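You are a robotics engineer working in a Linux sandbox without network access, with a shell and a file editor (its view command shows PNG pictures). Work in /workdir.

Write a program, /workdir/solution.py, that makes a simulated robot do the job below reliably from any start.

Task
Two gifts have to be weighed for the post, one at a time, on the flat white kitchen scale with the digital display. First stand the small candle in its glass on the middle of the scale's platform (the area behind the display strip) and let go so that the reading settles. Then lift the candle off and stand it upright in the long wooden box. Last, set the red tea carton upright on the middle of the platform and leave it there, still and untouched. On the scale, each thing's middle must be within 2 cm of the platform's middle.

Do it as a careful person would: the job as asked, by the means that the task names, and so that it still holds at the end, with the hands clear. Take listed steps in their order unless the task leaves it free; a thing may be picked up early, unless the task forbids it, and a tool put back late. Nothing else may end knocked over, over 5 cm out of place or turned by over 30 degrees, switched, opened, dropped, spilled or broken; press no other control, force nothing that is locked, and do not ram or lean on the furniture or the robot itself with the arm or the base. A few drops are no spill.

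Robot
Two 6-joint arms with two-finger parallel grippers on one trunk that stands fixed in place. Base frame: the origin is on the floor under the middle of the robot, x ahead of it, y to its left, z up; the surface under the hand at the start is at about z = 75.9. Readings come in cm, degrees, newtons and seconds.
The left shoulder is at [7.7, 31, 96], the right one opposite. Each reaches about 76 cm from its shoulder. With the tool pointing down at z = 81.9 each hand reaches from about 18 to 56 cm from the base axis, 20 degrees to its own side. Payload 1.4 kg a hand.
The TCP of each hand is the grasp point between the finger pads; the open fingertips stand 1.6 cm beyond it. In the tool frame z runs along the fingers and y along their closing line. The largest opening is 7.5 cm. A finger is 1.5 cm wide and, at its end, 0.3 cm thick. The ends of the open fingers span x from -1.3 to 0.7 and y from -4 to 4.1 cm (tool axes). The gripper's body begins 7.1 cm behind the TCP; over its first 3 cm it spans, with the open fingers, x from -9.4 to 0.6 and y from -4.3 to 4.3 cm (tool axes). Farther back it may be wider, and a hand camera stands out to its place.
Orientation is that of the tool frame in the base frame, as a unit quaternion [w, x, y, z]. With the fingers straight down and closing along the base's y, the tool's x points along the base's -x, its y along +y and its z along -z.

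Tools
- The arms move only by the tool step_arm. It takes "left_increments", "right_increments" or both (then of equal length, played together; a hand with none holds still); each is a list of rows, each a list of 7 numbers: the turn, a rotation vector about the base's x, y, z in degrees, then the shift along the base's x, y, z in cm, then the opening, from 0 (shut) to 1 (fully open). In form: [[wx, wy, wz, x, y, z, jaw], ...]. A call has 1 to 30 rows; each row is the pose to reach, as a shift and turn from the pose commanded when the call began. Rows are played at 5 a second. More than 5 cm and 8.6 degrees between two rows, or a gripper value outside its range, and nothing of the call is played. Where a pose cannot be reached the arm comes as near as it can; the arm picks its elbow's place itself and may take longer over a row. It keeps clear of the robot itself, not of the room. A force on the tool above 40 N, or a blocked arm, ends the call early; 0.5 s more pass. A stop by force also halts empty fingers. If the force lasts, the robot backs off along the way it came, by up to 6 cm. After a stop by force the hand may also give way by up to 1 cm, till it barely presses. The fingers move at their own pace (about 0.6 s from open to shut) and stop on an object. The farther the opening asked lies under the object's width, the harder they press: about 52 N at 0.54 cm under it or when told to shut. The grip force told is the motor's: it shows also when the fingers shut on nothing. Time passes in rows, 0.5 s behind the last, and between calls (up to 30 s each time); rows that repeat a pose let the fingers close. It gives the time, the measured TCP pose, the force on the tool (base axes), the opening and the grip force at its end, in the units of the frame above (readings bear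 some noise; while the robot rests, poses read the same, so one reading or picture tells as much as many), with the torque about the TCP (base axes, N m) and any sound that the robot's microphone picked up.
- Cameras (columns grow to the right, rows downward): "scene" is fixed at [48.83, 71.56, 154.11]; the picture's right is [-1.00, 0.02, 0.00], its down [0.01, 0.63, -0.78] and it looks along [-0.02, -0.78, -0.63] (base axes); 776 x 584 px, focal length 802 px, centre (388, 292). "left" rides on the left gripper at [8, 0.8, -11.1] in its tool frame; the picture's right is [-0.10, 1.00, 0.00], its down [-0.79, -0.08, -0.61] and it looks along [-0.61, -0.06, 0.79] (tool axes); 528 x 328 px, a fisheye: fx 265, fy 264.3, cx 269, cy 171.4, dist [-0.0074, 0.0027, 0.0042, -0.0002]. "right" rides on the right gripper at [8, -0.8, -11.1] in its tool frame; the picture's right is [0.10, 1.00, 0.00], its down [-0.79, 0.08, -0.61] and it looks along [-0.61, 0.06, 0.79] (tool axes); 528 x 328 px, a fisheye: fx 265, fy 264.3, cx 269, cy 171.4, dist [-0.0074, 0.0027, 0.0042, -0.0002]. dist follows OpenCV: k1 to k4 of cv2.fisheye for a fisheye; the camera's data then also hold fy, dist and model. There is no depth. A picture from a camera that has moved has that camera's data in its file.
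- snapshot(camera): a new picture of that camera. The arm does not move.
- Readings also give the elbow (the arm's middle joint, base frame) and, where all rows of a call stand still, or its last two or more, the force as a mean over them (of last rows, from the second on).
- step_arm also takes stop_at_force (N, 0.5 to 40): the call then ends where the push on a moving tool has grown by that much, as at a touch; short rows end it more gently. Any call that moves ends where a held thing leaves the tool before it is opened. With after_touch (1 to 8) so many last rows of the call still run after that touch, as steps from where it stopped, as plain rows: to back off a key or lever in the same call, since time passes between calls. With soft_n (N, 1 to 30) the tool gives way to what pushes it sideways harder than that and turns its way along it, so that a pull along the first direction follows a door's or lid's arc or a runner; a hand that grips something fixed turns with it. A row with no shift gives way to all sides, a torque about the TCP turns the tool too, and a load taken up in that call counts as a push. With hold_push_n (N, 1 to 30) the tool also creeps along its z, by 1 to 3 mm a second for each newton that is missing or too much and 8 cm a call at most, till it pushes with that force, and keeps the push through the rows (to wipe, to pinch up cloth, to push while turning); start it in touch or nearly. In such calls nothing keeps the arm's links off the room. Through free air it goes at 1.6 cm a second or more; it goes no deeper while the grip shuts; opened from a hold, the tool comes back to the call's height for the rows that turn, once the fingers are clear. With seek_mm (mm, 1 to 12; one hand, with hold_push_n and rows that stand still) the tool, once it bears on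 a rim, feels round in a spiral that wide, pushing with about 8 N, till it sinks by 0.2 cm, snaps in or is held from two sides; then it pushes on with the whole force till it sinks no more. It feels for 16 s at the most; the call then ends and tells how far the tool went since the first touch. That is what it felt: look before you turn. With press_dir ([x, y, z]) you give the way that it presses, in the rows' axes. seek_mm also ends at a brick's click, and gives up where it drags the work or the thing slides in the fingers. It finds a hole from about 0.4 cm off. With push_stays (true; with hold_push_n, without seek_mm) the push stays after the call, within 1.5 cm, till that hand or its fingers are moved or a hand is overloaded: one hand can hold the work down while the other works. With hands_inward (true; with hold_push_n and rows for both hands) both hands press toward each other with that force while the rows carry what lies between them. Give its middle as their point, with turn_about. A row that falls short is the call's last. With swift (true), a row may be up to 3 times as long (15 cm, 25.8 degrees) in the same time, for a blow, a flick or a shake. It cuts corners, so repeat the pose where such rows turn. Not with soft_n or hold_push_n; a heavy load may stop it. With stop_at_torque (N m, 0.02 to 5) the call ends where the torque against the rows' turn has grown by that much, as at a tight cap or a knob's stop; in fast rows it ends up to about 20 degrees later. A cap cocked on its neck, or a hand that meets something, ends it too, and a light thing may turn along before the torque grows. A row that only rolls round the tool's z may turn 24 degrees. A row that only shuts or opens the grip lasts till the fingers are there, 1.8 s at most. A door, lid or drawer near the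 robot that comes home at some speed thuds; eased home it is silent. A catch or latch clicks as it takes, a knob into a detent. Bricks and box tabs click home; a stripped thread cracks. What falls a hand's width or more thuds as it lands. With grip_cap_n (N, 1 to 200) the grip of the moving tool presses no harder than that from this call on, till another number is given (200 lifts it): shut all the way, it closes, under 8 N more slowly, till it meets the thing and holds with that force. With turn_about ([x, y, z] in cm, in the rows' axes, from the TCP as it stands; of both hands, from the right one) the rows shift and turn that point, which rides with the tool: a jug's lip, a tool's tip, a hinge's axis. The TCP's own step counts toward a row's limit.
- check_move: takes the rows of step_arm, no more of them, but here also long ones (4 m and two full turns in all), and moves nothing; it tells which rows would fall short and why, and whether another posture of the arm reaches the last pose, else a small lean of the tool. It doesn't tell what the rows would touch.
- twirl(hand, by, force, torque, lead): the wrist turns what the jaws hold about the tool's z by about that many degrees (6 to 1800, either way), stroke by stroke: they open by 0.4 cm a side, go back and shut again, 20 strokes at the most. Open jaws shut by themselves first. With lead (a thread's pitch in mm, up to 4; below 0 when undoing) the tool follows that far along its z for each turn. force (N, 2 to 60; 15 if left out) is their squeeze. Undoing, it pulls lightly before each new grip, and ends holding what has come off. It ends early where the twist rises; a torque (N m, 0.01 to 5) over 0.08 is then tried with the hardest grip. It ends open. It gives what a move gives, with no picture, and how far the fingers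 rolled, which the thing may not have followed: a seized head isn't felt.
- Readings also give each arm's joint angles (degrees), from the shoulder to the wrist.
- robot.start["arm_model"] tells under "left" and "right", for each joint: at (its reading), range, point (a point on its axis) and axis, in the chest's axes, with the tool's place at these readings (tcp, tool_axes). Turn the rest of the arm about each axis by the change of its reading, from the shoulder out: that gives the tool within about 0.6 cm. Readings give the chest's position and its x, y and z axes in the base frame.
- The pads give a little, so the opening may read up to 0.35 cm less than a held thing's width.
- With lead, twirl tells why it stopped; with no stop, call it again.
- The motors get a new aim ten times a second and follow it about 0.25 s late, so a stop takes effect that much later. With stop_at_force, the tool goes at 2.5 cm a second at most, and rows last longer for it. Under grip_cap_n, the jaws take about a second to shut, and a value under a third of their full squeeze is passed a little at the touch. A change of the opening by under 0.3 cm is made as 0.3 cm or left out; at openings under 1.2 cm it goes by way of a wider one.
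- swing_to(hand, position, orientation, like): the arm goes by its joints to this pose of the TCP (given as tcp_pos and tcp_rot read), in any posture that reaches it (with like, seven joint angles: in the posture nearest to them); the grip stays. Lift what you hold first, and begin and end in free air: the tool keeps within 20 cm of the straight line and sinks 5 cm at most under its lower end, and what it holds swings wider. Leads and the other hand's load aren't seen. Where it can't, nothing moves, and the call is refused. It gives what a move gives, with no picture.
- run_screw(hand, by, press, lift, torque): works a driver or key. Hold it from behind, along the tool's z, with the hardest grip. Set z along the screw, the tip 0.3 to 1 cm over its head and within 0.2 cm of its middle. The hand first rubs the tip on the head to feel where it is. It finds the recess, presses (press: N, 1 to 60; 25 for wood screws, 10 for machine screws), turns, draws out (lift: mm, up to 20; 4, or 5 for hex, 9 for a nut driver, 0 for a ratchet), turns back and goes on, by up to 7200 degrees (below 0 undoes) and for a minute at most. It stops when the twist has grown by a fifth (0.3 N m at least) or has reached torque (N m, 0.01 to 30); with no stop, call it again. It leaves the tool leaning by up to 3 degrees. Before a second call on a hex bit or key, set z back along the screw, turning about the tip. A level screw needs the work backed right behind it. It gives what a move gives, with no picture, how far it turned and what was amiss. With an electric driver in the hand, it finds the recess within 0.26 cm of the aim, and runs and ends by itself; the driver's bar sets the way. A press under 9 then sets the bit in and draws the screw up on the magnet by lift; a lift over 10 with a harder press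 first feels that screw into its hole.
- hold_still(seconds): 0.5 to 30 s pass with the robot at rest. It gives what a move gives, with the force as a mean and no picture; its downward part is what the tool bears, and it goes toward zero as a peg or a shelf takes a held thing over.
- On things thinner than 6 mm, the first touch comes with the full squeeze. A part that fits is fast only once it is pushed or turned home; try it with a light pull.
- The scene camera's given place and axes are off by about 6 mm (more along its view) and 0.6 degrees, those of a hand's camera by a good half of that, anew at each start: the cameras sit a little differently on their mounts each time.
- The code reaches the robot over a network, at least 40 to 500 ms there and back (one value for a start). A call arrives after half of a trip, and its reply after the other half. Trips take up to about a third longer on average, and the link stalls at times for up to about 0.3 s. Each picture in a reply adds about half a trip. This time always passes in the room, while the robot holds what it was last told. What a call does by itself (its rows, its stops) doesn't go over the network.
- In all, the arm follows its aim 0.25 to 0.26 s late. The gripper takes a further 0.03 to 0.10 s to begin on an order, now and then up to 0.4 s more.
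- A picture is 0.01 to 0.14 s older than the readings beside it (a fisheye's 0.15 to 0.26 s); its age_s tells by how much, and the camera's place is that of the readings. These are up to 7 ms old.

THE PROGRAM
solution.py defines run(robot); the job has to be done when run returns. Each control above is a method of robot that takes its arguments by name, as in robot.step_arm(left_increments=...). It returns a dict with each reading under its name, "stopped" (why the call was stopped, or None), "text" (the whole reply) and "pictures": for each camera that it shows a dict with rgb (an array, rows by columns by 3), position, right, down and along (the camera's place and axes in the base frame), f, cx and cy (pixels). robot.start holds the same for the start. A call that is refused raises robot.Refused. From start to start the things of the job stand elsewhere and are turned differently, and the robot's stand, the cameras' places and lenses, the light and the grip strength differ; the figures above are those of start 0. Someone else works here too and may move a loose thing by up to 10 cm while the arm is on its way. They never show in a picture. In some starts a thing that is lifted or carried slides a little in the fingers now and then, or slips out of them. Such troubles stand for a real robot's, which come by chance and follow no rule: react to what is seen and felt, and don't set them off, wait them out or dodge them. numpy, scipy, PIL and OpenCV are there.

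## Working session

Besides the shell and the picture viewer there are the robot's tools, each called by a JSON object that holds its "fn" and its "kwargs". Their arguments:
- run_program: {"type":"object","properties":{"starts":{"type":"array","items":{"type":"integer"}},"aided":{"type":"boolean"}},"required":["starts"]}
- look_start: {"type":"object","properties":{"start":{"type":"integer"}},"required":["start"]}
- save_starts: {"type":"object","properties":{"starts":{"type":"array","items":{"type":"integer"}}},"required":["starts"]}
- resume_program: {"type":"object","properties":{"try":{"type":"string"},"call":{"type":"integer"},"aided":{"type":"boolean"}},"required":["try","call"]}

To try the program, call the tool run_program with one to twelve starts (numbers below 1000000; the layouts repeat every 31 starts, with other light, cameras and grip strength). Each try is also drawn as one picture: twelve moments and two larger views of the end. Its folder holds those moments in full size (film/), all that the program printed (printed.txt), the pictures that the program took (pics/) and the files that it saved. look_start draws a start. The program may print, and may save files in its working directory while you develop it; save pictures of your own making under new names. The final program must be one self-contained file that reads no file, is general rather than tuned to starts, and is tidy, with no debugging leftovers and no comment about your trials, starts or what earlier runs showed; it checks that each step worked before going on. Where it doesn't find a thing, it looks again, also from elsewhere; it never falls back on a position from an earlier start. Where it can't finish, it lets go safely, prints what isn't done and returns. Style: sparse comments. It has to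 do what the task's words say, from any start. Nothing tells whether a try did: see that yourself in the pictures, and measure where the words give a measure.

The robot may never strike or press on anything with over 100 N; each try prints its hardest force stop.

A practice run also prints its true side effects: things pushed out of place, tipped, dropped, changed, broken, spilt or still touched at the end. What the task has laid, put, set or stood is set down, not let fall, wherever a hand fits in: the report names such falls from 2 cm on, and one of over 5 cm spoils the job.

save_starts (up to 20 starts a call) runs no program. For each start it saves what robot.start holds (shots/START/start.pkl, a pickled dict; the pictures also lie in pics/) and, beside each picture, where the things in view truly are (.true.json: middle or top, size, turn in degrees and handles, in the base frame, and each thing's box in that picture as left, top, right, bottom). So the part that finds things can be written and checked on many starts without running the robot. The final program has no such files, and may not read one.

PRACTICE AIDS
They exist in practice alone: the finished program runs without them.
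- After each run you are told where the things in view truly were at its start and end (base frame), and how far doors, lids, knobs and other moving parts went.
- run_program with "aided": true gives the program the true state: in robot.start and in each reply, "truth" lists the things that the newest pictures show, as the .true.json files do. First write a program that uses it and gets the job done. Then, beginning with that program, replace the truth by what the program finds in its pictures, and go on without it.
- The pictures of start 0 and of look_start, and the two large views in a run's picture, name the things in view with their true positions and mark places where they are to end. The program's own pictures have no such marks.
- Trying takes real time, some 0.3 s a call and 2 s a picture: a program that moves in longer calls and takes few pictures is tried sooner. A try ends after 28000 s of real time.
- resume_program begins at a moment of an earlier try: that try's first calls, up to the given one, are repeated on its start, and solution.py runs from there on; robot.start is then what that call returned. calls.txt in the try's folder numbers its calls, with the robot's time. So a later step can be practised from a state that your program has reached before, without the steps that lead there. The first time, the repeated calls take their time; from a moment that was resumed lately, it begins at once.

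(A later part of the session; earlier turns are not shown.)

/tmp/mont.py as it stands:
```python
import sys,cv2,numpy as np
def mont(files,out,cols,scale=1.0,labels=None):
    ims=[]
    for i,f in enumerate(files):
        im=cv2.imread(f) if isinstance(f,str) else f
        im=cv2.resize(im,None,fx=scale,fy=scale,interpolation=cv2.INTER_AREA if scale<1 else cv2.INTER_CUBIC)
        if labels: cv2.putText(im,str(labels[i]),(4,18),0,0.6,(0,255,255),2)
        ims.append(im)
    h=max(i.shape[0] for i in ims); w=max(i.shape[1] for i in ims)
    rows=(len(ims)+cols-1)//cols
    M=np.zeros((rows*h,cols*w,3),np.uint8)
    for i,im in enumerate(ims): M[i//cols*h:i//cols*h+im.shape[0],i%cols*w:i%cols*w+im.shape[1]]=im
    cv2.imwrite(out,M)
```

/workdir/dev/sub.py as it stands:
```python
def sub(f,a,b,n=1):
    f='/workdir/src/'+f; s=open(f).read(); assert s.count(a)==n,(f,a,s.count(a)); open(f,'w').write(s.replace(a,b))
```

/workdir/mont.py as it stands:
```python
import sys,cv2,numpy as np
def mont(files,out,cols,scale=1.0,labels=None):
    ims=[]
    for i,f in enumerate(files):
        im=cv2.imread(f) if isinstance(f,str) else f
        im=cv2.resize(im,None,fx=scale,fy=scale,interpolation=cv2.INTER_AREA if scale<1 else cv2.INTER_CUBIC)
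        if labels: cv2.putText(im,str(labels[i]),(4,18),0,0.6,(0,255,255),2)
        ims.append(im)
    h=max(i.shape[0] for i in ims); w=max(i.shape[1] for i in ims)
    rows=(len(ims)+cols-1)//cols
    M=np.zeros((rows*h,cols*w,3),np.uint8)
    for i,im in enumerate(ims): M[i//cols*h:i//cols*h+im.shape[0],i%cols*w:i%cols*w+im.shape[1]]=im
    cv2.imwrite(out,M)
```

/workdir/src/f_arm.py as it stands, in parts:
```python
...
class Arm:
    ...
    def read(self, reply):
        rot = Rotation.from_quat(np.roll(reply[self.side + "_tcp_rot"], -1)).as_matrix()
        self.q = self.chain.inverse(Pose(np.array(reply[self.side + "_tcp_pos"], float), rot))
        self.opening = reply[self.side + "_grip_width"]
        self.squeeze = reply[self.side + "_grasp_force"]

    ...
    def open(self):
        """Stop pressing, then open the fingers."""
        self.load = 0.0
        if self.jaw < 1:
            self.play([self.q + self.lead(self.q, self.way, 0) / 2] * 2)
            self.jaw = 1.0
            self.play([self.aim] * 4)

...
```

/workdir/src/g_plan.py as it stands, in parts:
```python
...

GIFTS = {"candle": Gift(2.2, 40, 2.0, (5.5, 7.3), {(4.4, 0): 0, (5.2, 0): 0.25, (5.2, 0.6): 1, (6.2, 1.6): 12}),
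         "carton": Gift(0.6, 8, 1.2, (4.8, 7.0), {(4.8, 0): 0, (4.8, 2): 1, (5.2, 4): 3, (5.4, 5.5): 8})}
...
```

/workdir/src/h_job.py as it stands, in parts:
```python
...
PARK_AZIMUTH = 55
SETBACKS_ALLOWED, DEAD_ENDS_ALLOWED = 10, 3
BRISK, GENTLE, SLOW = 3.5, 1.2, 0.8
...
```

```bash
cd /workdir; sed -n '/\[22 t7/,/\[37 t92\] FAR/p' runs/033_start4/dev.txt | grep -v -E "scale true|box true|carton true|routes" | cut -c1-210; echo; sed -n '/plan candle/,$p' runs/033_start8/dev.txt | grep -E "follow|candle true|off|down" | cut -c1-190 | head -30
```

```text
[22 t73]   follow left n=1 miss [ 0.02 -0.17  0.25] [ 1. -1. -1.  0. -0. -0.] [-0.13  0.12  0.27 -0.87  0.15  0.3 ] 7.49
[23 t73]  view 8 left tray:0.56/0.2 lamp:0.77/0.2 shaker:0.55/1.0 second:0.71/0.8 napkin:0.55/0.8 candle:0.58/1.0
[23 t73]     candle true [76.9 11.1 80.1] tilt 0 err [-0.88 -0.08 -0.01] yaw 0.0 
[23 t73] off [ 1.22 -0.15  2.75]
[24 t76]   follow left n=6 miss [0.01 0.05 0.11] [-1.  1. -1.  1. -1.  1.] [ 0.05  0.17 -0.14  0.06  0.07  0.08] 7.49
[25 t76]  view 9 left tray:0.54/0.3 lamp:0.77/0.1 shaker:0.67/1.0 second:0.62/0.3 napkin:0.58/0.7 candle:0.62/1.0
[25 t76]     candle true [76.9 11.1 80.1] tilt 0 err [-0.9   0.07 -0.01] yaw 0.0 
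[25 t76] off [0.19 0.23 0.05]
[27 t80]   follow left n=5 miss [-0.15  0.16 -1.19] [ 1. -1.  1.  1.  1.  1.] [ 0.1  -1.08  0.75 -1.36  0.05 -0.05] 6.44
[27 t80] FAILED the candle does not sit in the fingers
[29 t80]  view 10 left tray:0.54/0.2 lamp:0.77/0.1 shaker:0.61/1.0 second:0.70/0.5 napkin:0.59/0.8 candle:0.51/1.0
[29 t80]  view 11 scene scale:0.87/0.2 box:0.68/0.8 tray:0.64/0.5 lamp:0.66/0.7 shaker:0.85/0.6 second:0.89/1.0 napkin:0.63/1.0 candle:0.74/0.2
[29 t80]     candle true [76.9 11.5 80.8] tilt 3 err [-1.11 -0.01  0.35] yaw 0.0 [-0.28 -4.78  0.92 -0.68 -0.01  0.91]
[30 t82]   follow left n=3 miss [-0.3  -0.01 -0.57] [ 0.  1.  0. -1.  0.  0.] [-0.07  0.05 -0.51  0.24 -0.2  -0.14] 6.44
[31 t83]   follow left n=1 miss [0.13 0.07 0.13] [-1.  1. -1. -0.  0.  0.] [ 0.11 -0.12  0.45 -0.05 -0.14 -0.19] 6.44
[32 t84]   follow left n=4 miss [ 0.11 -0.1   0.52] [ 1.  1.  1. -1. -1. -1.] [-0.01  0.34  0.16 -0.01  0.19  0.11] 6.44
[32 t84] down 0.5 [ 0.12 -0.11  0.01]
[35 t92]   follow left n=12 miss [-0.02  0.06 -0.24] [ 1. -1.  1. -1.  1.  1.] [ 0.05 -0.18 -0.22  0.34  0.1   0.36] 7.49
[37 t92]  view 12 left carton:0.71/0.3 tray:0.65/0.3 lamp:0.81/0.4 shaker:0.81/1.0 second:0.73/1.0 napkin:0.69/0.7 candle:0.61/0.7
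[37 t92]  view 13 scene scale:0.80/0.8 box:0.70/1.0 tray:0.57/0.6 lamp:0.70/0.6 shaker:0.84/1.0 second:0.89/1.0 napkin:0.63/1.0 candle:0.77/0.5
[37 t92]     candle true [77.1 11.3 80.1] tilt 0 err [-0.74  0.03 -0.  ] yaw 0.0 
[37 t92] FAR 72.80058308432253

[22 t77]   follow left n=6 miss [ 0.09  0.2  -0.15] [-1.  1. -1. -1. -1. -1.] [ 0.04 -0.19 -0.06  0.29 -0.56  0.31] 7.49
[24 t77]     candle true [76.6  5.6 80.1] tilt 0 err [ 0.18 -0.13 -0.  ] yaw 0.0 
[24 t77] off [-0.36 -0.04 11.01]
[25 t81]   follow left n=9 miss [ 0.09 -0.04  0.21] [ 1.  1. -1.  1.  1.  1.] [-0.11  0.1  -0.13  0.54 -0.36  0.24] 7.49
[26 t81]     candle true [76.6  5.6 80.1] tilt 0 err [ 0.11 -0.23 -0.  ] yaw 0.0 
[26 t81] off [ 0.11 -0.31  6.01]
[27 t84]   follow left n=6 miss [0.04 0.01 0.17] [ 1.  1. -1.  1.  1.  1.] [ 0.03  0.14  0.01 -0.    0.   -0.09] 7.49
[28 t84]     candle true [76.6  5.6 80.1] tilt 0 err [ 0.19 -0.18 -0.01] yaw 0.0 
[28 t84] off [ 0.02 -0.02  3.07]
[29 t86]   follow left n=7 miss [-0.04 -0.04  0.  ] [ 1.  1. -1.  1.  1.  1.] [ 0.01  0.17 -0.43  0.36  0.15 -0.09] 7.49
[30 t86]     candle true [76.6  5.6 80.1] tilt 0 err [ 0.34 -0.29 -0.01] yaw 0.0 
[30 t86] off [-0.26  0.06  0.16]
[32 t91]   follow left n=5 miss [-0.07  0.15 -0.49] [-1. -1.  1. -1. -1. -1.] [ 0.18 -0.27 -0.38  0.32  0.4   0.16] 6.47
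[34 t91]     candle true [75.5  5.8 81.2] tilt 1 err [ 0.42 -0.08  0.02] yaw 0.0 [-0.09 -0.43  0.3  -0.09 -0.02  0.08]
[35 t96]   follow left n=14 miss [-0.2   0.13 -0.69] [ 1. -1.  1. -1. -1. -1.] [ 0.01 -0.43  0.04 -0.88 -0.03  0.22] 6.47
[37 t96]     candle true [57.8 -2.7 83.2] tilt 2 err [ 0.25 -0.06 -0.02] yaw 0.0 [-0.06  0.03  0.2  -0.06  0.01  0.11]
[38 t100]   follow left n=4 miss [-0.25  0.15 -0.39] [ 1.  1.  1. -1. -1.  1.] [ 0.07  0.   -0.11 -1.    0.18  0.01] 6.47
[39 t101]   follow left n=1 miss [ 0.01 -0.02  0.08] [ 0. -1. -1. -0. -0.  0.] [ 0.03  0.02 -0.32  0.21  0.05 -0.21] 6.47
[40 t103]   follow left n=4 miss [-0.05 -0.09  0.34] [ 1.  1.  1. -1.  1. -1.] [-0.07  0.36 -0.56  1.    0.05 -0.11] 6.47
[40 t103] down 0.5 [-0.06 -0.09 -0.15]
[43 t109]   follow left n=12 miss [0.18 0.18 0.31] [-1. -1.  1.  1. -1. -1.] [ 0.35  0.19  0.08  0.18  0.26 -0.12] 7.49
[45 t109]     candle true [57.9 -3.1 81.1] tilt 0 err [ 0.31 -0.09 -0.  ] yaw 0.0 
[46 t116]   follow left n=23 miss [ 0.18 -0.08  0.33] [-1. -1. -1.  1.  1.  1.] [-0.38  0.32  0.39 -0.11 -0.05 -0.33] 7.49
[49 t121]     candle true [57.9 -3.1 81.1] tilt 0 err [ 0.32 -0.09  0.  ] yaw 0.0 
```

```bash
cd /workdir; python3 - <<'E'
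exec(open('dev/sub.py').read())
sub('g_plan.py','(6.2, 1.6): 12','(6.2, 1.6): 18')
sub('h_job.py','SETBACKS_ALLOWED, DEAD_ENDS_ALLOWED = 10, 3','SETBACKS_ALLOWED, DEAD_ENDS_ALLOWED = 14, 3')
E
dev/build.sh; cat dev/ev.py | head -30
```

```text
exec(open('/workdir/dev/new.py').read())
def digest(run):
    L=log_of(run); last={}; print('==',run)
    notes={}
    for l in open(f'/workdir/runs/{run}/dev.txt'):
        if l.startswith('[') and any(k in l for k in ('AGAIN','MOVED','SOUND','Traceback','find scale in [\'scene\']')): notes.setdefault(int(l[1:].split()[0]),[]).append(l.split('] ',1)[1].strip()[:110])
    prev=None; held=None
    for i,(k,r) in enumerate(L):
        now={NAMES[t['name']]:t for t in r.get('truth',[]) if t['name'] in NAMES and 'centre' in t}
        w={s:r.get(s+'_grip_width') for s in SIDES}
        if w['left'] is not None:
            h=[s for s in SIDES if 4<w[s]<7.3]; was=held; held=h[0] if h else None
        else: was=held
        for n,t in now.items():
            if n in last:
                d=np.array(t['centre'])-last[n]['centre']; dy=wrap(t['yaw']-last[n]['yaw'])
                if (length(d)>.35 or abs(dy)>4 or abs(t['tilt']-last[n]['tilt'])>2) and (not (held and was and n in GIFTS) or t['tilt']>3): print('  ',i,k,n,last[n]['centre'],'->',t['centre'],'dyaw',dy,'tilt',t['tilt'],'held' if held else '')
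            last[n]=t
        if was and not held:
            pan=[t for t in r.get('truth',[]) if t['name']=='kitchen scale pan']
            for n in GIFTS:
                if n in last and pan and length(np.subtract(last[n]['centre'],pan[0]['top'])[:2])<6: print('  ',i,n,'on scale, off by %.1f'%length(np.subtract(last[n]['centre'],pan[0]['top'])[:2]))
        for x in notes.get(i,[]): print('  ',i,x)
for r in sys.argv[1:]: digest(os.path.basename(r))
```

{"fn": "run_program", "kwargs": {"starts": [512,513,514,515,516,517,518,519,520,521,522,523]}}

```text
start 512: the program ran to its end; ended at 216 s after 92 calls; force stops 0; side effects: none; picture: runs/034_start512/film.png
truly, at the start (base frame, cm): jar candle middle [71.2, -16.8, 80.1], turned 135.0 degrees; kitchen scale pan top [57.1, 2.3, 77.8], turned -135.0 degrees; peg box top [72.9, 30.1, 76.7], turned 62.0 degrees; tea box middle [41.0, -9.9, 79.9], turned 135.0 degrees; kitchen scale tare button middle [45.9, 5.7, 77.9], slid to -0.0 (shut 0.0, open 0.2); kitchen scale middle [55.9, 3.5, 76.9], turned -135.0 degrees; table salt shaker middle [63.3, -26.5, 81.0], turned 135.0 degrees; table pepper shaker middle [60.0, -21.8, 81.0], turned 135.0 degrees
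truly, at the end (base frame, cm): jar candle middle [73.8, 30.1, 80.0], turned 137.0 degrees; peg box top [72.9, 30.1, 76.7], turned 62.0 degrees; tea box middle [57.5, 2.2, 81.7], turned -178.0 degrees
truly, parts that move: kitchen scale tare button slides from 0 (shut) to 2 (open) mm: -0 at the start, -0 to -0 on the way, -0 at the end; table lamp switch turns from 0 (shut) to 50 (open) degrees: 50 at the start, 50 to 50 on the way, 50 at the end
calls 93 cpu 69

start 513: the program ran to its end; ended at 241 s after 93 calls; force stops 0; side effects: none; picture: runs/034_start513/film.png
truly, at the start (base frame, cm): jar candle middle [71.2, -16.8, 80.1], turned 135.0 degrees; kitchen scale pan top [57.1, 2.3, 77.8], turned -135.0 degrees; peg box top [70.6, 30.8, 76.7], turned 45.0 degrees; tea box middle [41.0, -9.9, 79.9], turned 135.0 degrees; kitchen scale tare button middle [45.9, 5.7, 77.9], slid to -0.0 (shut 0.0, open 0.2); kitchen scale middle [55.9, 3.5, 76.9], turned -135.0 degrees; peg box middle [70.6, 30.8, 80.5], turned 45.0 degrees; table pepper shaker middle [60.0, -21.8, 81.0], turned 135.0 degrees; table salt shaker middle [63.3, -26.5, 81.0], turned 135.0 degrees
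truly, at the end (base frame, cm): jar candle middle [66.0, 26.7, 80.0], turned 119.0 degrees; peg box top [70.6, 30.8, 76.7], turned 45.0 degrees; tea box middle [57.1, 2.4, 81.7], turned -177.0 degrees
truly, parts that move: kitchen scale tare button slides from 0 (shut) to 2 (open) mm: -0 at the start, -0 to -0 on the way, -0 at the end; table lamp switch turns from 0 (shut) to 50 (open) degrees: 50 at the start, 50 to 50 on the way, 50 at the end
calls 94 cpu 71

start 514: the program ran to its end; ended at 209 s after 97 calls; force stops 0; side effects: none; picture: runs/034_start514/film.png
truly, at the start (base frame, cm): jar candle middle [71.2, -16.8, 80.1], turned 135.0 degrees; kitchen scale pan top [57.1, 2.3, 77.8], turned -135.0 degrees; peg box top [71.1, 31.6, 76.7], turned -106.0 degrees; tea box middle [41.0, -9.9, 79.9], turned 135.0 degrees; kitchen scale tare button middle [45.9, 5.7, 77.9], slid to -0.0 (shut 0.0, open 0.2); kitchen scale middle [55.9, 3.5, 76.9], turned -135.0 degrees; table salt shaker middle [63.3, -26.5, 81.0], turned 135.0 degrees; table pepper shaker middle [60.0, -21.8, 81.0], turned 135.0 degrees
truly, at the end (base frame, cm): jar candle middle [70.6, 28.4, 80.0], turned 158.0 degrees; peg box top [71.1, 31.6, 76.7], turned -106.0 degrees; tea box middle [57.1, 2.2, 81.7], turned -180.0 degrees
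truly, parts that move: kitchen scale tare button slides from 0 (shut) to 2 (open) mm: -0 at the start, -0 to -0 on the way, -0 at the end; table lamp switch turns from 0 (shut) to 50 (open) degrees: 50 at the start, 50 to 50 on the way, 50 at the end
calls 98 cpu 70

start 515: the program ran to its end; ended at 272 s after 116 calls; force stops 0; side effects: none; picture: runs/034_start515/film.png
truly, at the start (base frame, cm): jar candle middle [73.3, 7.6, 80.1], turned -135.0 degrees; kitchen scale pan top [54.3, -6.5, 77.8], turned -45.0 degrees; peg box top [29.8, 1.9, 76.7], turned -128.0 degrees; tea box middle [66.5, -22.6, 79.9], turned -135.0 degrees; peg box middle [29.8, 1.9, 80.5], turned -128.0 degrees; kitchen scale tare button middle [50.8, -17.7, 77.9], slid to -0.0 (shut 0.0, open 0.2); kitchen scale middle [53.0, -7.8, 76.9], turned -45.0 degrees; wad of napkins middle [72.7, 19.2, 83.6], turned -95.0 degrees
truly, at the end (base frame, cm): jar candle middle [31.9, 4.0, 80.0], turned 149.0 degrees; tea box middle [54.7, -6.3, 81.7], turned 176.0 degrees
truly, parts that move: kitchen scale tare button slides from 0 (shut) to 2 (open) mm: -0 at the start, -0 to -0 on the way, -0 at the end; table lamp switch turns from 0 (shut) to 50 (open) degrees: 50 at the start, 50 to 50 on the way, 50 at the end
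Setback: stopped in row 4 (right hand): the held thing left the tool; the commanded pose is now the measured one
calls 117 cpu 83

start 516: the program ran to its end; ended at 279 s after 129 calls; force stops 0; side effects: none; picture: runs/034_start516/film.png
truly, at the start (base frame, cm): jar candle middle [73.3, 7.6, 80.1], turned -135.0 degrees; kitchen scale pan top [54.3, -6.5, 77.8], turned -45.0 degrees; peg box top [30.0, 10.8, 76.7], turned 127.0 degrees; tea box middle [66.5, -22.6, 79.9], turned -135.0 degrees; kitchen scale tare button middle [50.8, -17.7, 77.9], slid to -0.0 (shut 0.0, open 0.2); kitchen scale middle [53.0, -7.8, 76.9], turned -45.0 degrees; peg box middle [30.0, 10.8, 80.5], turned 127.0 degrees
truly, at the end (base frame, cm): jar candle middle [29.6, 10.4, 80.0], turned 163.0 degrees; kitchen scale pan top [54.3, -6.5, 77.8], turned -45.0 degrees; peg box top [30.0, 10.8, 76.7], turned 127.0 degrees; tea box middle [54.0, -6.6, 81.7], turned 175.0 degrees
truly, parts that move: kitchen scale tare button slides from 0 (shut) to 2 (open) mm: -0 at the start, -0 to -0 on the way, -0 at the end; table lamp switch turns from 0 (shut) to 50 (open) degrees: 50 at the start, 50 to 50 on the way, 50 at the end
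Setback: stopped in row 6 (left hand): the held thing left the tool; the commanded pose is now the measured one
Setback: stopped in row 27 (right hand): the held thing left the tool; the commanded pose is now the measured one
calls 130 cpu 85

start 517: the program ran to its end; ended at 257 s after 96 calls; force stops 0; side effects: none; picture: runs/034_start517/film.png
truly, at the start (base frame, cm): jar candle middle [71.2, -16.8, 80.1], turned 135.0 degrees; kitchen scale pan top [57.1, 2.3, 77.8], turned -135.0 degrees; peg box top [66.5, 31.6, 76.7], turned 45.0 degrees; tea box middle [41.0, -9.9, 79.9], turned 135.0 degrees; table pepper shaker middle [60.0, -21.8, 81.0], turned 135.0 degrees; kitchen scale tare button middle [45.9, 5.7, 77.9], slid to -0.0 (shut 0.0, open 0.2); table salt shaker middle [63.3, -26.5, 81.0], turned 135.0 degrees; kitchen scale middle [55.9, 3.5, 76.9], turned -135.0 degrees; battery table lamp middle [72.8, -29.7, 89.8], turned 135.0 degrees; oval tray middle [74.2, -22.6, 76.4], turned -175.0 degrees
truly, at the end (base frame, cm): jar candle middle [64.1, 29.8, 80.0], turned 116.0 degrees; peg box top [66.5, 31.6, 76.7], turned 45.0 degrees; tea box middle [57.3, 2.4, 81.7], turned -178.0 degrees
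truly, parts that move: kitchen scale tare button slides from 0 (shut) to 2 (open) mm: -0 at the start, -0 to -0 on the way, -0 at the end; table lamp switch turns from 0 (shut) to 50 (open) degrees: 50 at the start, 50 to 50 on the way, 50 at the end
calls 97 cpu 70

start 518: the program ran to its end; ended at 436 s after 209 calls; force stops 0; side effects: none; picture: runs/034_start518/film.png
truly, at the start (base frame, cm): jar candle middle [73.3, 7.6, 80.1], turned -135.0 degrees; kitchen scale pan top [54.4, -6.6, 77.8], turned -45.0 degrees; peg box top [32.0, 3.2, 76.7], turned 124.0 degrees; tea box middle [66.5, -22.6, 79.9], turned -135.0 degrees; kitchen scale tare button middle [51.0, -17.8, 77.9], slid to -0.0 (shut 0.0, open 0.2); kitchen scale middle [53.2, -7.9, 76.9], turned -45.0 degrees; peg box middle [32.0, 3.2, 80.5], turned 124.0 degrees
truly, at the end (base frame, cm): jar candle middle [31.9, 2.8, 80.0], turned 157.0 degrees; kitchen scale pan top [54.3, -6.5, 77.8], turned -45.0 degrees; peg box top [32.0, 3.2, 76.7], turned 124.0 degrees; tea box middle [54.1, -6.5, 81.7], turned -93.0 degrees
truly, parts that move: kitchen scale tare button slides from 0 (shut) to 2 (open) mm: -0 at the start, -0 to -0 on the way, -0 at the end; table lamp switch turns from 0 (shut) to 50 (open) degrees: 50 at the start, 50 to 50 on the way, 50 at the end
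Setback: the place is out of reach
Setback: the carton does not sit in the fingers
Setback: the arm is held back
Setback: the carton has shifted in the fingers
Setback: the arm is held back
Setback: the arm is held back
Setback: the arm is held back
Setback: the arm is held back
Setback: the arm is held back
Setback: the arm is held back
Setback: the place is out of reach
calls 210 cpu 127

start 519: the program ran to its end; ended at 239 s after 93 calls; force stops 0; side effects: none; picture: runs/034_start519/film.png
truly, at the start (base frame, cm): jar candle middle [73.3, 7.6, 80.1], turned -135.0 degrees; kitchen scale pan top [54.3, -6.5, 77.8], turned -45.0 degrees; peg box top [27.5, 8.0, 76.7], turned -72.0 degrees; tea box middle [66.5, -22.6, 79.9], turned -135.0 degrees; kitchen scale tare button middle [50.8, -17.7, 77.9], slid to -0.0 (shut 0.0, open 0.2); kitchen scale middle [53.0, -7.8, 76.9], turned -45.0 degrees; peg box middle [27.5, 8.0, 80.5], turned -72.0 degrees
truly, at the end (base frame, cm): jar candle middle [27.5, 8.1, 80.0], turned 174.0 degrees; kitchen scale pan top [54.3, -6.5, 77.8], turned -45.0 degrees; peg box top [27.5, 8.0, 76.7], turned -72.0 degrees; tea box middle [54.5, -6.3, 81.7], turned 177.0 degrees
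truly, parts that move: kitchen scale tare button slides from 0 (shut) to 2 (open) mm: -0 at the start, -0 to -0 on the way, -0 at the end; table lamp switch turns from 0 (shut) to 50 (open) degrees: 50 at the start, 50 to 50 on the way, 50 at the end
calls 94 cpu 75

start 520: the program ran to its end; ended at 233 s after 103 calls; force stops 0; side effects: none; picture: runs/034_start520/film.png
truly, at the start (base frame, cm): jar candle middle [71.2, -16.8, 80.1], turned 135.0 degrees; kitchen scale pan top [57.1, 2.3, 77.8], turned -135.0 degrees; peg box top [67.6, 32.4, 76.7], turned 57.0 degrees; tea box middle [41.0, -9.9, 79.9], turned 135.0 degrees; kitchen scale tare button middle [45.9, 5.7, 77.9], slid to -0.0 (shut 0.0, open 0.2); kitchen scale middle [55.9, 3.5, 76.9], turned -135.0 degrees; table salt shaker middle [63.3, -26.5, 81.0], turned 135.0 degrees; table pepper shaker middle [60.0, -21.8, 81.0], turned 135.0 degrees; battery table lamp middle [72.8, -29.7, 89.8], turned 135.0 degrees
truly, at the end (base frame, cm): jar candle middle [65.9, 30.2, 80.0], turned 142.0 degrees; kitchen scale pan top [57.1, 2.3, 77.8], turned -135.0 degrees; peg box top [67.6, 32.4, 76.7], turned 57.0 degrees; tea box middle [57.2, 2.3, 81.7], turned -179.0 degrees
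truly, parts that move: kitchen scale tare button slides from 0 (shut) to 2 (open) mm: -0 at the start, -0 to -0 on the way, -0 at the end; table lamp switch turns from 0 (shut) to 50 (open) degrees: 50 at the start, 50 to 50 on the way, 50 at the end
Setback: something has been moved
calls 104 cpu 78

start 521: the program ran to its end; ended at 222 s after 94 calls; force stops 0; side effects: none; picture: runs/034_start521/film.png
truly, at the start (base frame, cm): jar candle middle [71.2, -16.8, 80.1], turned 135.0 degrees; kitchen scale pan top [57.1, 2.3, 77.8], turned -135.0 degrees; peg box top [70.5, 31.2, 76.7], turned -127.0 degrees; tea box middle [41.0, -9.9, 79.9], turned 135.0 degrees; kitchen scale tare button middle [45.9, 5.7, 77.9], slid to -0.0 (shut 0.0, open 0.2); kitchen scale middle [55.9, 3.5, 76.9], turned -135.0 degrees; table pepper shaker middle [60.0, -21.8, 81.0], turned 135.0 degrees; table salt shaker middle [63.3, -26.5, 81.0], turned 135.0 degrees
truly, at the end (base frame, cm): jar candle middle [68.9, 28.7, 80.0], turned 139.0 degrees; kitchen scale pan top [57.1, 2.3, 77.8], turned -135.0 degrees; peg box top [70.5, 31.2, 76.7], turned -127.0 degrees; tea box middle [57.4, 2.3, 81.7], turned -179.0 degrees
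truly, parts that move: kitchen scale tare button slides from 0 (shut) to 2 (open) mm: -0 at the start, -0 to -0 on the way, -0 at the end; table lamp switch turns from 0 (shut) to 50 (open) degrees: 50 at the start, 50 to 50 on the way, 50 at the end
calls 95 cpu 70

start 522: the program ran to its end; ended at 228 s after 95 calls; force stops 0; side effects: none; picture: runs/034_start522/film.png
truly, at the start (base frame, cm): jar candle middle [73.3, 14.6, 80.1], turned -135.0 degrees; kitchen scale pan top [54.3, 0.6, 77.8], turned -45.0 degrees; peg box top [29.8, 12.5, 76.7], turned -127.0 degrees; tea box middle [66.5, -15.6, 79.9], turned -135.0 degrees; kitchen scale tare button middle [50.8, -10.7, 77.9], slid to -0.0 (shut 0.0, open 0.2); peg box middle [29.8, 12.5, 80.5], turned -127.0 degrees; kitchen scale middle [53.0, -0.7, 76.9], turned -45.0 degrees
truly, at the end (base frame, cm): jar candle middle [31.5, 15.3, 80.0], turned -152.0 degrees; kitchen scale pan top [54.3, 0.6, 77.8], turned -45.0 degrees; peg box top [29.8, 12.5, 76.7], turned -127.0 degrees; tea box middle [54.7, 1.0, 81.7], turned -178.0 degrees
truly, parts that move: kitchen scale tare button slides from 0 (shut) to 2 (open) mm: -0 at the start, -0 to -0 on the way, -0 at the end; table lamp switch turns from 0 (shut) to 50 (open) degrees: 50 at the start, 50 to 50 on the way, 50 at the end
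calls 96 cpu 72

start 523: the program ran to its end; ended at 270 s after 130 calls; force stops 0; side effects: none; picture: runs/034_start523/film.png
truly, at the start (base frame, cm): jar candle middle [71.2, -16.8, 80.1], turned 135.0 degrees; kitchen scale pan top [57.1, 2.3, 77.8], turned -135.0 degrees; peg box top [70.8, 29.2, 76.7], turned -162.0 degrees; tea box middle [41.0, -9.9, 79.9], turned 135.0 degrees; kitchen scale tare button middle [45.9, 5.7, 77.9], slid to -0.0 (shut 0.0, open 0.2); kitchen scale middle [55.9, 3.5, 76.9], turned -135.0 degrees
truly, at the end (base frame, cm): jar candle middle [68.1, 28.1, 80.0], turned -168.0 degrees; tea box middle [57.3, 2.1, 81.7], turned -179.0 degrees
truly, parts that move: kitchen scale tare button slides from 0 (shut) to 2 (open) mm: -0 at the start, -0 to -0 on the way, -0 at the end; table lamp switch turns from 0 (shut) to 50 (open) degrees: 50 at the start, 50 to 50 on the way, 50 at the end
Setback: stopped in row 7 (right hand): the held thing left the tool; the commanded pose is now the measured one
Setback: stopped in row 5 (right hand): the held thing left the tool; the commanded pose is now the measured one
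calls 131 cpu 83
```

```bash
cd /workdir; sed -n '/plan carton/,$p' runs/034_start518/dev.txt | grep -v -E "routes| scale \[| box \[| candle \[" | sed 's/np.float64//g' | cut -c1-200 | head -75; grep -n "AGAIN\|plan " runs/034_start518/dev.txt | sed 's/np.float64//g' | cut -c1-170
```

```text
[77 t192] plan carton ((2.7227544501376526), Grasp(side='right', yaw=(43.9777030137186), pitch=40, hold=(4.8, 0), slope=50))
[78 t199]   follow right n=16 miss [ 0.03 -0.12 -0.05] [-1.  1. -1.  1. -1. -1.] [ 0.05 -0.38  0.71 -0.61 -0.24 -0.06] 7.5
[80 t199]  view 37 right scale:0.80/0.8 box:0.54/0.1 carton:0.85/0.8 tray:0.54/0.5 lamp:0.73/0.2 shaker:0.70/1.0 second:0.68/0.7 napkin:0.41/0.2
[80 t199]  view 38 scene scale:0.83/0.9 box:0.69/1.0 carton:0.73/1.0 tray:0.76/0.4 lamp:0.46/0.8 shaker:0.84/1.0 second:0.82/0.8 napkin:0.47/1.0 candle:0.74/0.8
[80 t199]     carton [ 66.49 -23.94  79.9 ] yaw 43.4 
[80 t199] off [ 0.61 -0.03 10.83]
[81 t204]   follow right n=9 miss [-0.19 -0.04 -0.12] [ 1.  1. -1. -1.  1.  1.] [ 0.03  0.03 -0.1  -0.46  0.04  0.31] 7.5
[82 t204]  view 39 right scale:0.80/0.6 carton:0.85/0.9 tray:0.67/0.3 lamp:0.71/0.1 shaker:0.70/1.0 second:0.52/0.6
[82 t204]     carton [ 66.38 -23.78  79.91] yaw 43.5 
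[82 t204] off [-0.25  0.13  6.02]
[83 t207]   follow right n=6 miss [ 0.02  0.   -0.04] [ 1.  1. -1. -1.  1.  1.] [-0.   -0.15  0.23 -0.12 -0.04 -0.16] 7.5
[84 t207]  view 40 right scale:0.80/0.4 carton:0.84/0.8 tray:0.67/0.3 shaker:0.60/1.0 second:0.71/0.6
[84 t207]     carton [ 66.33 -23.76  79.91] yaw 43.3 
[84 t207] off [0.01 0.07 2.9 ]
[85 t210]   follow right n=6 miss [0.2  0.02 0.09] [ 1.  1. -1. -1.  1.  1.] [ 0.01 -0.32  0.71 -0.1   0.11  0.19] 7.5
[86 t210]  view 41 right scale:0.72/0.3 carton:0.83/0.7 tray:0.59/0.1
[86 t210]     carton [ 66.24 -23.76  79.92] yaw 43.0 
[86 t210] off [ 0.19  0.14 -0.13]
[88 t216]   follow right n=5 miss [-0.3  -0.03 -0.81] [-1. -1.  1.  1. -1. -1.] [-0.03 -0.74  0.07 -0.45 -0.17 -0.14] 6.5
[90 t216]  view 42 right scale:0.77/0.3 carton:0.81/0.6 tray:0.65/0.1 shaker:0.77/0.5
[90 t216]  view 43 scene scale:0.82/0.9 box:0.69/1.0 carton:0.70/0.6 tray:0.75/0.4 lamp:0.47/0.8 shaker:0.84/1.0 second:0.82/0.8 napkin:0.47/1.0 candle:0.73/0.8
[90 t216]     carton [ 65.55 -23.99  81.36] yaw 43.3 [-0.21 -0.21 -0.35 -0.19 -0.02  0.11]
[92 t228]   follow right n=32 miss [ 1.71 -0.03  3.04] [ 1. -1. -1.  1.  1.  1.] [ 0.27  2.57  1.08  1.64 -1.12  0.84] 6.1
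[92 t228] AGAIN the carton does not sit in the fingers
[94 t228]  view 44 right scale:0.71/0.2 box:0.65/0.7 lamp:0.72/0.9 shaker:0.64/1.0 second:0.82/0.5 candle:0.79/0.2
[94 t228]  view 45 scene scale:0.79/0.8 box:0.68/1.0 carton:0.56/0.5 tray:0.76/0.4 lamp:0.46/0.8 shaker:0.84/1.0 second:0.82/0.8 napkin:0.48/1.0 candle:0.74/0.8
[94 t228]     carton [56.85 -8.91 88.04] yaw 85.8 [-0.8   0.24 -0.86  0.62 -0.04 -0.84]
[96 t235] AGAIN the arm is held back
[98 t235]  view 46 right scale:0.89/0.1 box:0.71/0.7 tray:0.57/0.1 lamp:0.74/0.9 shaker:0.55/1.0 second:0.84/0.5 candle:0.81/0.2
[98 t235]  view 47 scene scale:0.80/0.8 box:0.68/1.0 carton:0.44/0.3 tray:0.76/0.4 lamp:0.46/0.8 shaker:0.84/1.0 second:0.82/0.8 napkin:0.48/1.0 candle:0.75/0.8
[98 t235]     carton [57.07 -8.37 87.26] yaw 86.1 [-0.43  1.75 -0.81  0.83  0.08 -0.03]
[99 t241]   follow right n=8 miss [ 2.17 -0.03  2.61] [ 1. -1.  1. -1.  1.  1.] [ 0.64  1.4   1.92  2.31 -0.59  0.25] 6.14
[101 t241]  view 48 right scale:0.89/0.1 box:0.68/0.7 tray:0.56/0.1 lamp:0.72/0.9 shaker:0.49/0.7 second:0.75/0.4 candle:0.81/0.2
[101 t241]  view 49 scene scale:0.81/0.8 box:0.68/1.0 tray:0.76/0.4 lamp:0.46/0.8 shaker:0.84/1.0 second:0.82/0.7 napkin:0.48/1.0 candle:0.75/0.8
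[101 t241]     carton [56.92 -7.68 87.14] yaw 86.3 [-0.46  1.94 -0.84  0.89  0.09 -0.01]
[102 t241] SWAY
[105 t246]  view 50 right scale:0.88/0.1 box:0.59/0.7 tray:0.64/0.1 lamp:0.70/0.9 shaker:0.49/0.7 second:0.87/0.3 candle:0.80/0.2
[105 t246]  view 51 scene scale:0.81/0.8 box:0.68/1.0 carton:0.42/0.3 tray:0.75/0.4 lamp:0.46/0.8 shaker:0.84/1.0 second:0.82/0.8 napkin:0.48/1.0 candle:0.75/0.8
[105 t246]     carton [56.43 -7.93 86.91] yaw 87.1 [-0.42  1.26 -0.46  0.54  0.06 -0.23]
[105 t246] AGAIN the carton has shifted in the fingers
[106 t246] SWAY
[109 t251]  view 52 right scale:0.89/0.1 box:0.67/0.4 lamp:0.71/0.9 shaker:0.50/0.6 second:0.88/0.3 candle:0.81/0.2
[109 t251]  view 53 scene scale:0.81/0.8 box:0.67/1.0 carton:0.41/0.3 tray:0.75/0.4 lamp:0.46/0.8 shaker:0.84/1.0 second:0.82/0.8 napkin:0.48/1.0 candle:0.75/0.8
[109 t251]     carton [56.28 -8.1  86.79] yaw 87.5 [-0.31  1.31 -0.46  0.33  0.03 -0.09]
[110 t256]   follow right n=7 miss [1.41 0.01 2.2 ] [ 1. -1.  1. -1.  1.  1.] [ 0.5   1.62  0.81  1.85 -0.03 -0.11] 6.12
[112 t256]  view 54 right scale:0.89/0.0 box:0.64/0.4 lamp:0.69/0.8 shaker:0.55/0.5 second:0.88/0.3 candle:0.81/0.1
[112 t256]  view 55 scene scale:0.81/0.8 box:0.67/1.0 carton:0.41/0.3 tray:0.73/0.4 lamp:0.46/0.8 shaker:0.84/1.0 second:0.82/0.8 napkin:0.48/1.0 candle:0.75/0.8
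[112 t256]     carton [56.02 -7.6  86.61] yaw 88.1 [-0.52  1.83 -0.88  0.55  0.07 -0.09]
[114 t263] AGAIN the arm is held back
[116 t263]  view 56 right scale:0.89/0.0 box:0.63/0.3 lamp:0.69/0.8 shaker:0.61/0.5 candle:0.81/0.1
[116 t263]  view 57 scene scale:0.81/0.8 box:0.68/1.0 tray:0.75/0.4 lamp:0.46/0.8 shaker:0.84/1.0 second:0.82/0.8 napkin:0.48/1.0 candle:0.75/0.8
[116 t263]     carton [55.88 -7.3  86.73] yaw 88.2 [0. 0. 0. 0. 0. 0.]
[117 t269]   follow right n=7 miss [1.06 0.57 2.1 ] [ 1. -1.  1. -1.  1.  1.] [0.13 1.48 0.56 2.12 1.07 0.15] 6.1
[119 t269]  view 58 right scale:0.89/0.0 box:0.60/0.3 carton:0.61/0.5 tray:0.69/0.1 lamp:0.67/0.8 shaker:0.57/0.4 candle:0.80/0.1
[119 t269]  view 59 scene scale:0.81/0.7 box:0.68/1.0 tray:0.74/0.4 lamp:0.46/0.8 shaker:0.84/1.0 second:0.82/0.8 napkin:0.48/1.0 candle:0.77/0.8
[119 t269]     carton [56.23 -5.67 84.89] yaw 86.8 [-1.13  9.73  4.02  0.91  0.05  1.61]
[120 t274]   follow right n=6 miss [0.91 0.71 2.45] [-1.  1.  1.  1.  1. -1.] [0.2  1.8  0.51 1.87 2.09 0.36] 6.08
[121 t275]   follow right n=1 miss [1.01 0.37 2.31] [-1.  1.  1.  0.  0. -0.] [0.19 1.72 0.82 2.45 2.08 0.38] 6.12
[122 t276]   follow right n=1 miss [0.79 0.38 2.21] [-1.  1.  1.  0.  0. -0.] [-0.03  1.8   0.74  3.3   2.31  0.3 ] 6.11
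[123 t277]   follow right n=1 miss [0.75 0.1  2.27] [-1.  1.  1.  0.  0. -0.] [0.17 1.95 0.8  3.44 2.4  0.79] 6.1
[125 t281] AGAIN the arm is held back
[127 t281]  view 60 right scale:0.87/0.1 box:0.42/0.7 tray:0.66/0.1 lamp:0.66/0.7 shaker:0.62/0.4 napkin:0.64/0.3 candle:0.79/0.1
[127 t281]  view 61 scene scale:0.80/0.7 box:0.68/1.0 carton:0.44/0.4 tray:0.75/0.4 lamp:0.46/0.8 shaker:0.84/1.0 second:0.82/0.8 napkin:0.45/1.0 candle:0.77/0.8
[127 t281]     carton [55.75 -7.7  86.3 ] yaw 87.0 [-0.   -6.91 -0.03 -0.32 -0.02 -1.69]
[128 t287]   follow right n=5 miss [0.75 0.07 1.54] [ 1. -1.  1. -1.  1.  1.] [ 0.21  1.5  -0.1   1.46  0.02 -0.13] 6.1
[130 t287]  view 62 right box:0.59/0.3 lamp:0.66/0.8 shaker:0.56/0.4 napkin:0.76/0.1
[130 t287]  view 63 scene scale:0.80/0.7 box:0.68/1.0 carton:0.43/0.4 tray:0.75/0.4 lamp:0.46/0.8 shaker:0.84/1.0 second:0.82/0.8 napkin:0.48/1.0 candle:0.76/0.8
[130 t287]     carton [55.71 -7.35 86.42] yaw 86.7 [ 0.09 -7.83 -0.05 -0.57 -0.08 -1.76]
[132 t293] AGAIN the arm is held back
[134 t293]  view 64 right box:0.59/0.4 lamp:0.63/0.7 shaker:0.70/0.4
[134 t293]  view 65 scene scale:0.81/0.7 box:0.68/1.0 carton:0.43/0.4 tray:0.75/0.4 lamp:0.46/0.8 shaker:0.84/1.0 second:0.82/0.8 napkin:0.48/1.0 candle:0.76/0.8
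[134 t293]     carton [55.8  -7.19 86.48] yaw 86.8 [-0.07  0.58 -0.12 -0.   -0.    0.09]
[135 t299]   follow right n=6 miss [0.76 0.52 1.76] [ 1. -1.  1. -1.  1.  1.] [-0.05  1.66 -0.32  2.28  0.7   0.14] 6.1
[137 t299]  view 66 right scale:0.89/0.0 box:0.52/0.6 lamp:0.67/0.8 shaker:0.62/0.3 napkin:0.53/0.1
[137 t299]  view 67 scene scale:0.80/0.7 box:0.67/1.0 carton:0.44/0.4 tray:0.75/0.4 lamp:0.46/0.8 shaker:0.84/1.0 second:0.82/0.8 napkin:0.47/1.0 candle:0.76/0.8
39:[13 t31] plan candle ((7.750155266313421), Grasp(side='left', yaw=(3.9080059940178415), pitch=65, hold=(5.2, 0.6), slope=40))
70:[22 t78] AGAIN the place is out of reach
79:[25 t82] plan candle ((10.75446470043423), Grasp(side='left', yaw=(-3.644966852352372), pitch=65, hold=(5.2, 0.6), slope=10))
151:[54 t140] plan candle ((0.07064975714278653), Grasp(side='right', yaw=(24.877038290213555), pitch=25, hold=(4.4, 0), slope=65))
209:[77 t192] plan carton ((2.7227544501376526), Grasp(side='right', yaw=(43.9777030137186), pitch=40, hold=(4.8, 0), slope=50))
249:[92 t228] AGAIN the carton does not sit in the fingers
257:[96 t235] AGAIN the arm is held back
279:[105 t246] AGAIN the carton has shifted in the fingers
295:[114 t263] AGAIN the arm is held back
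314:[125 t281] AGAIN the arm is held back
329:[132 t293] AGAIN the arm is held back
344:[139 t306] AGAIN the arm is held back
359:[146 t318] AGAIN the arm is held back
374:[153 t330] AGAIN the arm is held back
396:[165 t346] plan carton ((1.6340714269495327), Grasp(side='right', yaw=(85.85925580796848), pitch=30, hold=(4.8, 0), slope=40))
415:[171 t359] AGAIN the place is out of reach
424:[174 t363] plan carton ((4.467998026600339), Grasp(side='right', yaw=(90.2211847117052), pitch=40, hold=(4.8, 0), slope=10))
```

View /workdir/runs/034_start518/film.png

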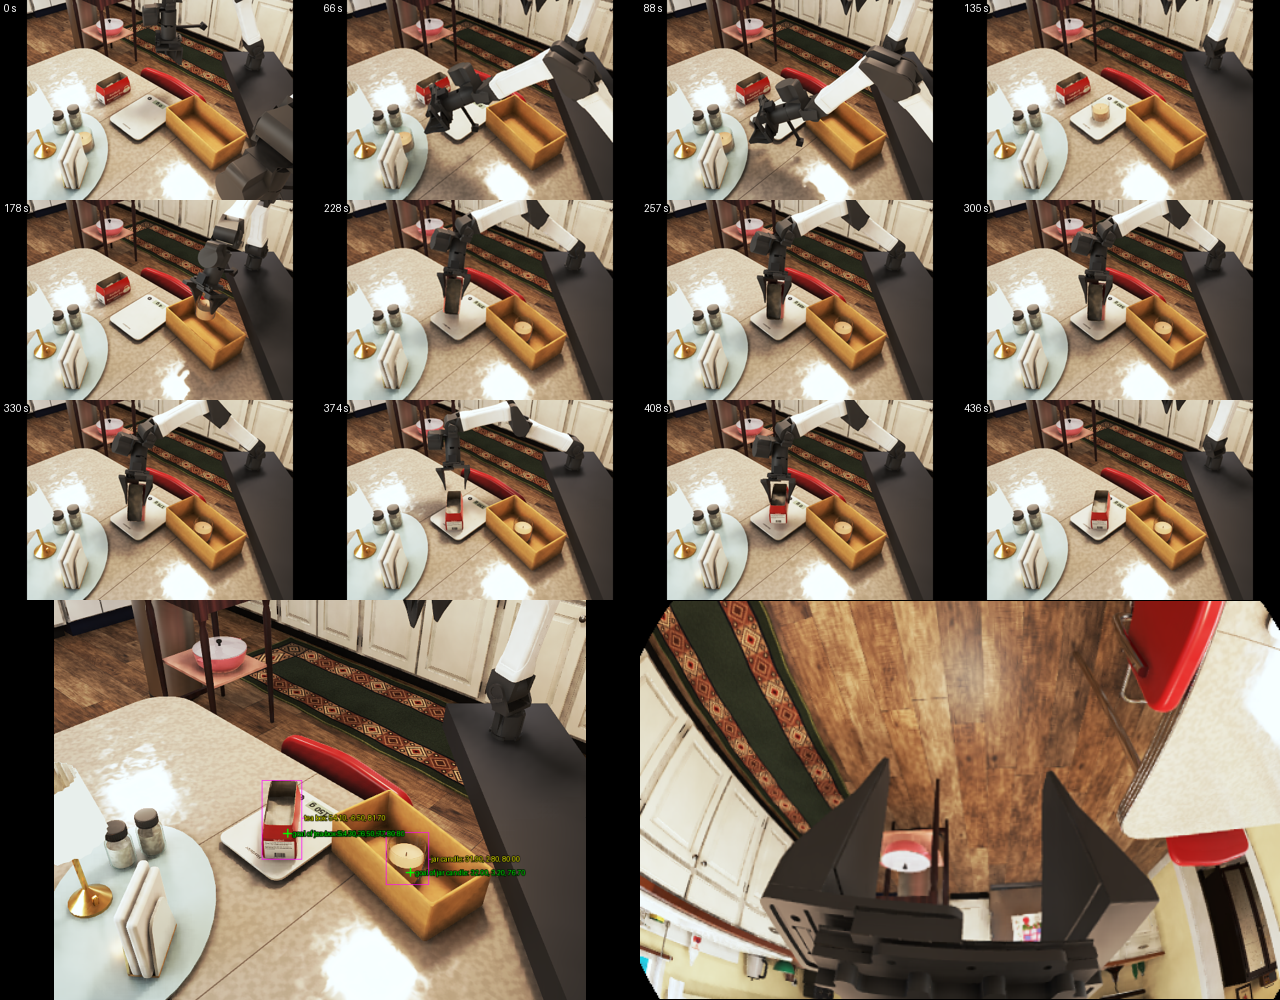

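```bash
cd /workdir; python3 - <<'E'
import cv2,sys
sys.path.insert(0,'.')
from mont import mont
d='runs/034_start518/'
def L(n):
    im=cv2.imread(d+'v%02d.jpg'%n)
    if im.shape[1]==776: im=cv2.resize(im[60:388,120:648],None,fx=1,fy=1)
    else: im=cv2.resize(im,(528,328),interpolation=cv2.INTER_AREA)
    return im
N=[41,42,43,44,45,47,58,59,67]
mont([L(n) for n in N],'/tmp/m.png',3,labels=N)
import pickle
Lg=pickle.load(open(d+'log.pkl','rb'))
for i in list(range(85,98))+list(range(153,166)):
    k,r=Lg[i]
    if k=='step_arm': print(i,len(r['kw']['right_increments']),r['right_tcp_pos'],r['right_grip_width'],r['right_grasp_force'],r['right_contact_force'],[x for x in r if 'sound' in x or 'heard' in x])
E
```

```text
85 7 [66.96, -22.01, 81.49] 7.5 0.1 [-8.0, -0.1, -0.4] []
87 4 [66.83, -21.97, 81.12] 6.5 10.2 [2.0, -0.8, 0.6] []
88 6 [66.06, -22.45, 82.57] 6.5 9.5 [8.5, 1.1, -3.1] []
91 30 [57.91, -7.16, 88.7] 6.1 9.3 [-3.5, -2.5, 5.1] []
92 3 [56.59, -6.17, 88.74] 6.1 10.0 [1.3, -0.6, 1.8] []
95 10 [56.9, -4.88, 88.46] 6.13 11.7 [5.8, -0.2, 6.9] []
96 2 [57.01, -5.08, 88.63] 6.11 10.4 [-6.7, -1.9, -0.5] []
153 3 [55.54, -2.69, 88.8] 6.1 6.8 [-1.6, -0.5, -0.4] []
156 5 [55.58, -2.61, 88.55] 6.13 8.5 [7.4, 0.5, 8.3] []
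157 2 [55.67, -2.72, 88.62] 6.11 7.5 [-6.5, -1.7, 3.2] []
158 2 [55.6, -2.62, 88.65] 6.11 8.3 [-5.4, -2.5, 3.9] []
159 2 [55.64, -2.67, 88.66] 6.11 8.4 [-4.1, -1.6, 5.1] []
160 7 [55.77, -2.56, 88.4] 6.16 9.8 [-0.4, -1.7, 8.9] []
161 2 [55.84, -2.57, 88.68] 6.14 9.1 [1.4, -0.1, 2.6] []
162 4 [55.96, -2.61, 88.78] 7.5 0.0 [1.5, -0.8, 0.0] []
163 13 [54.47, -11.57, 94.67] 7.5 0.0 [-1.9, 0.2, -1.8] []
```

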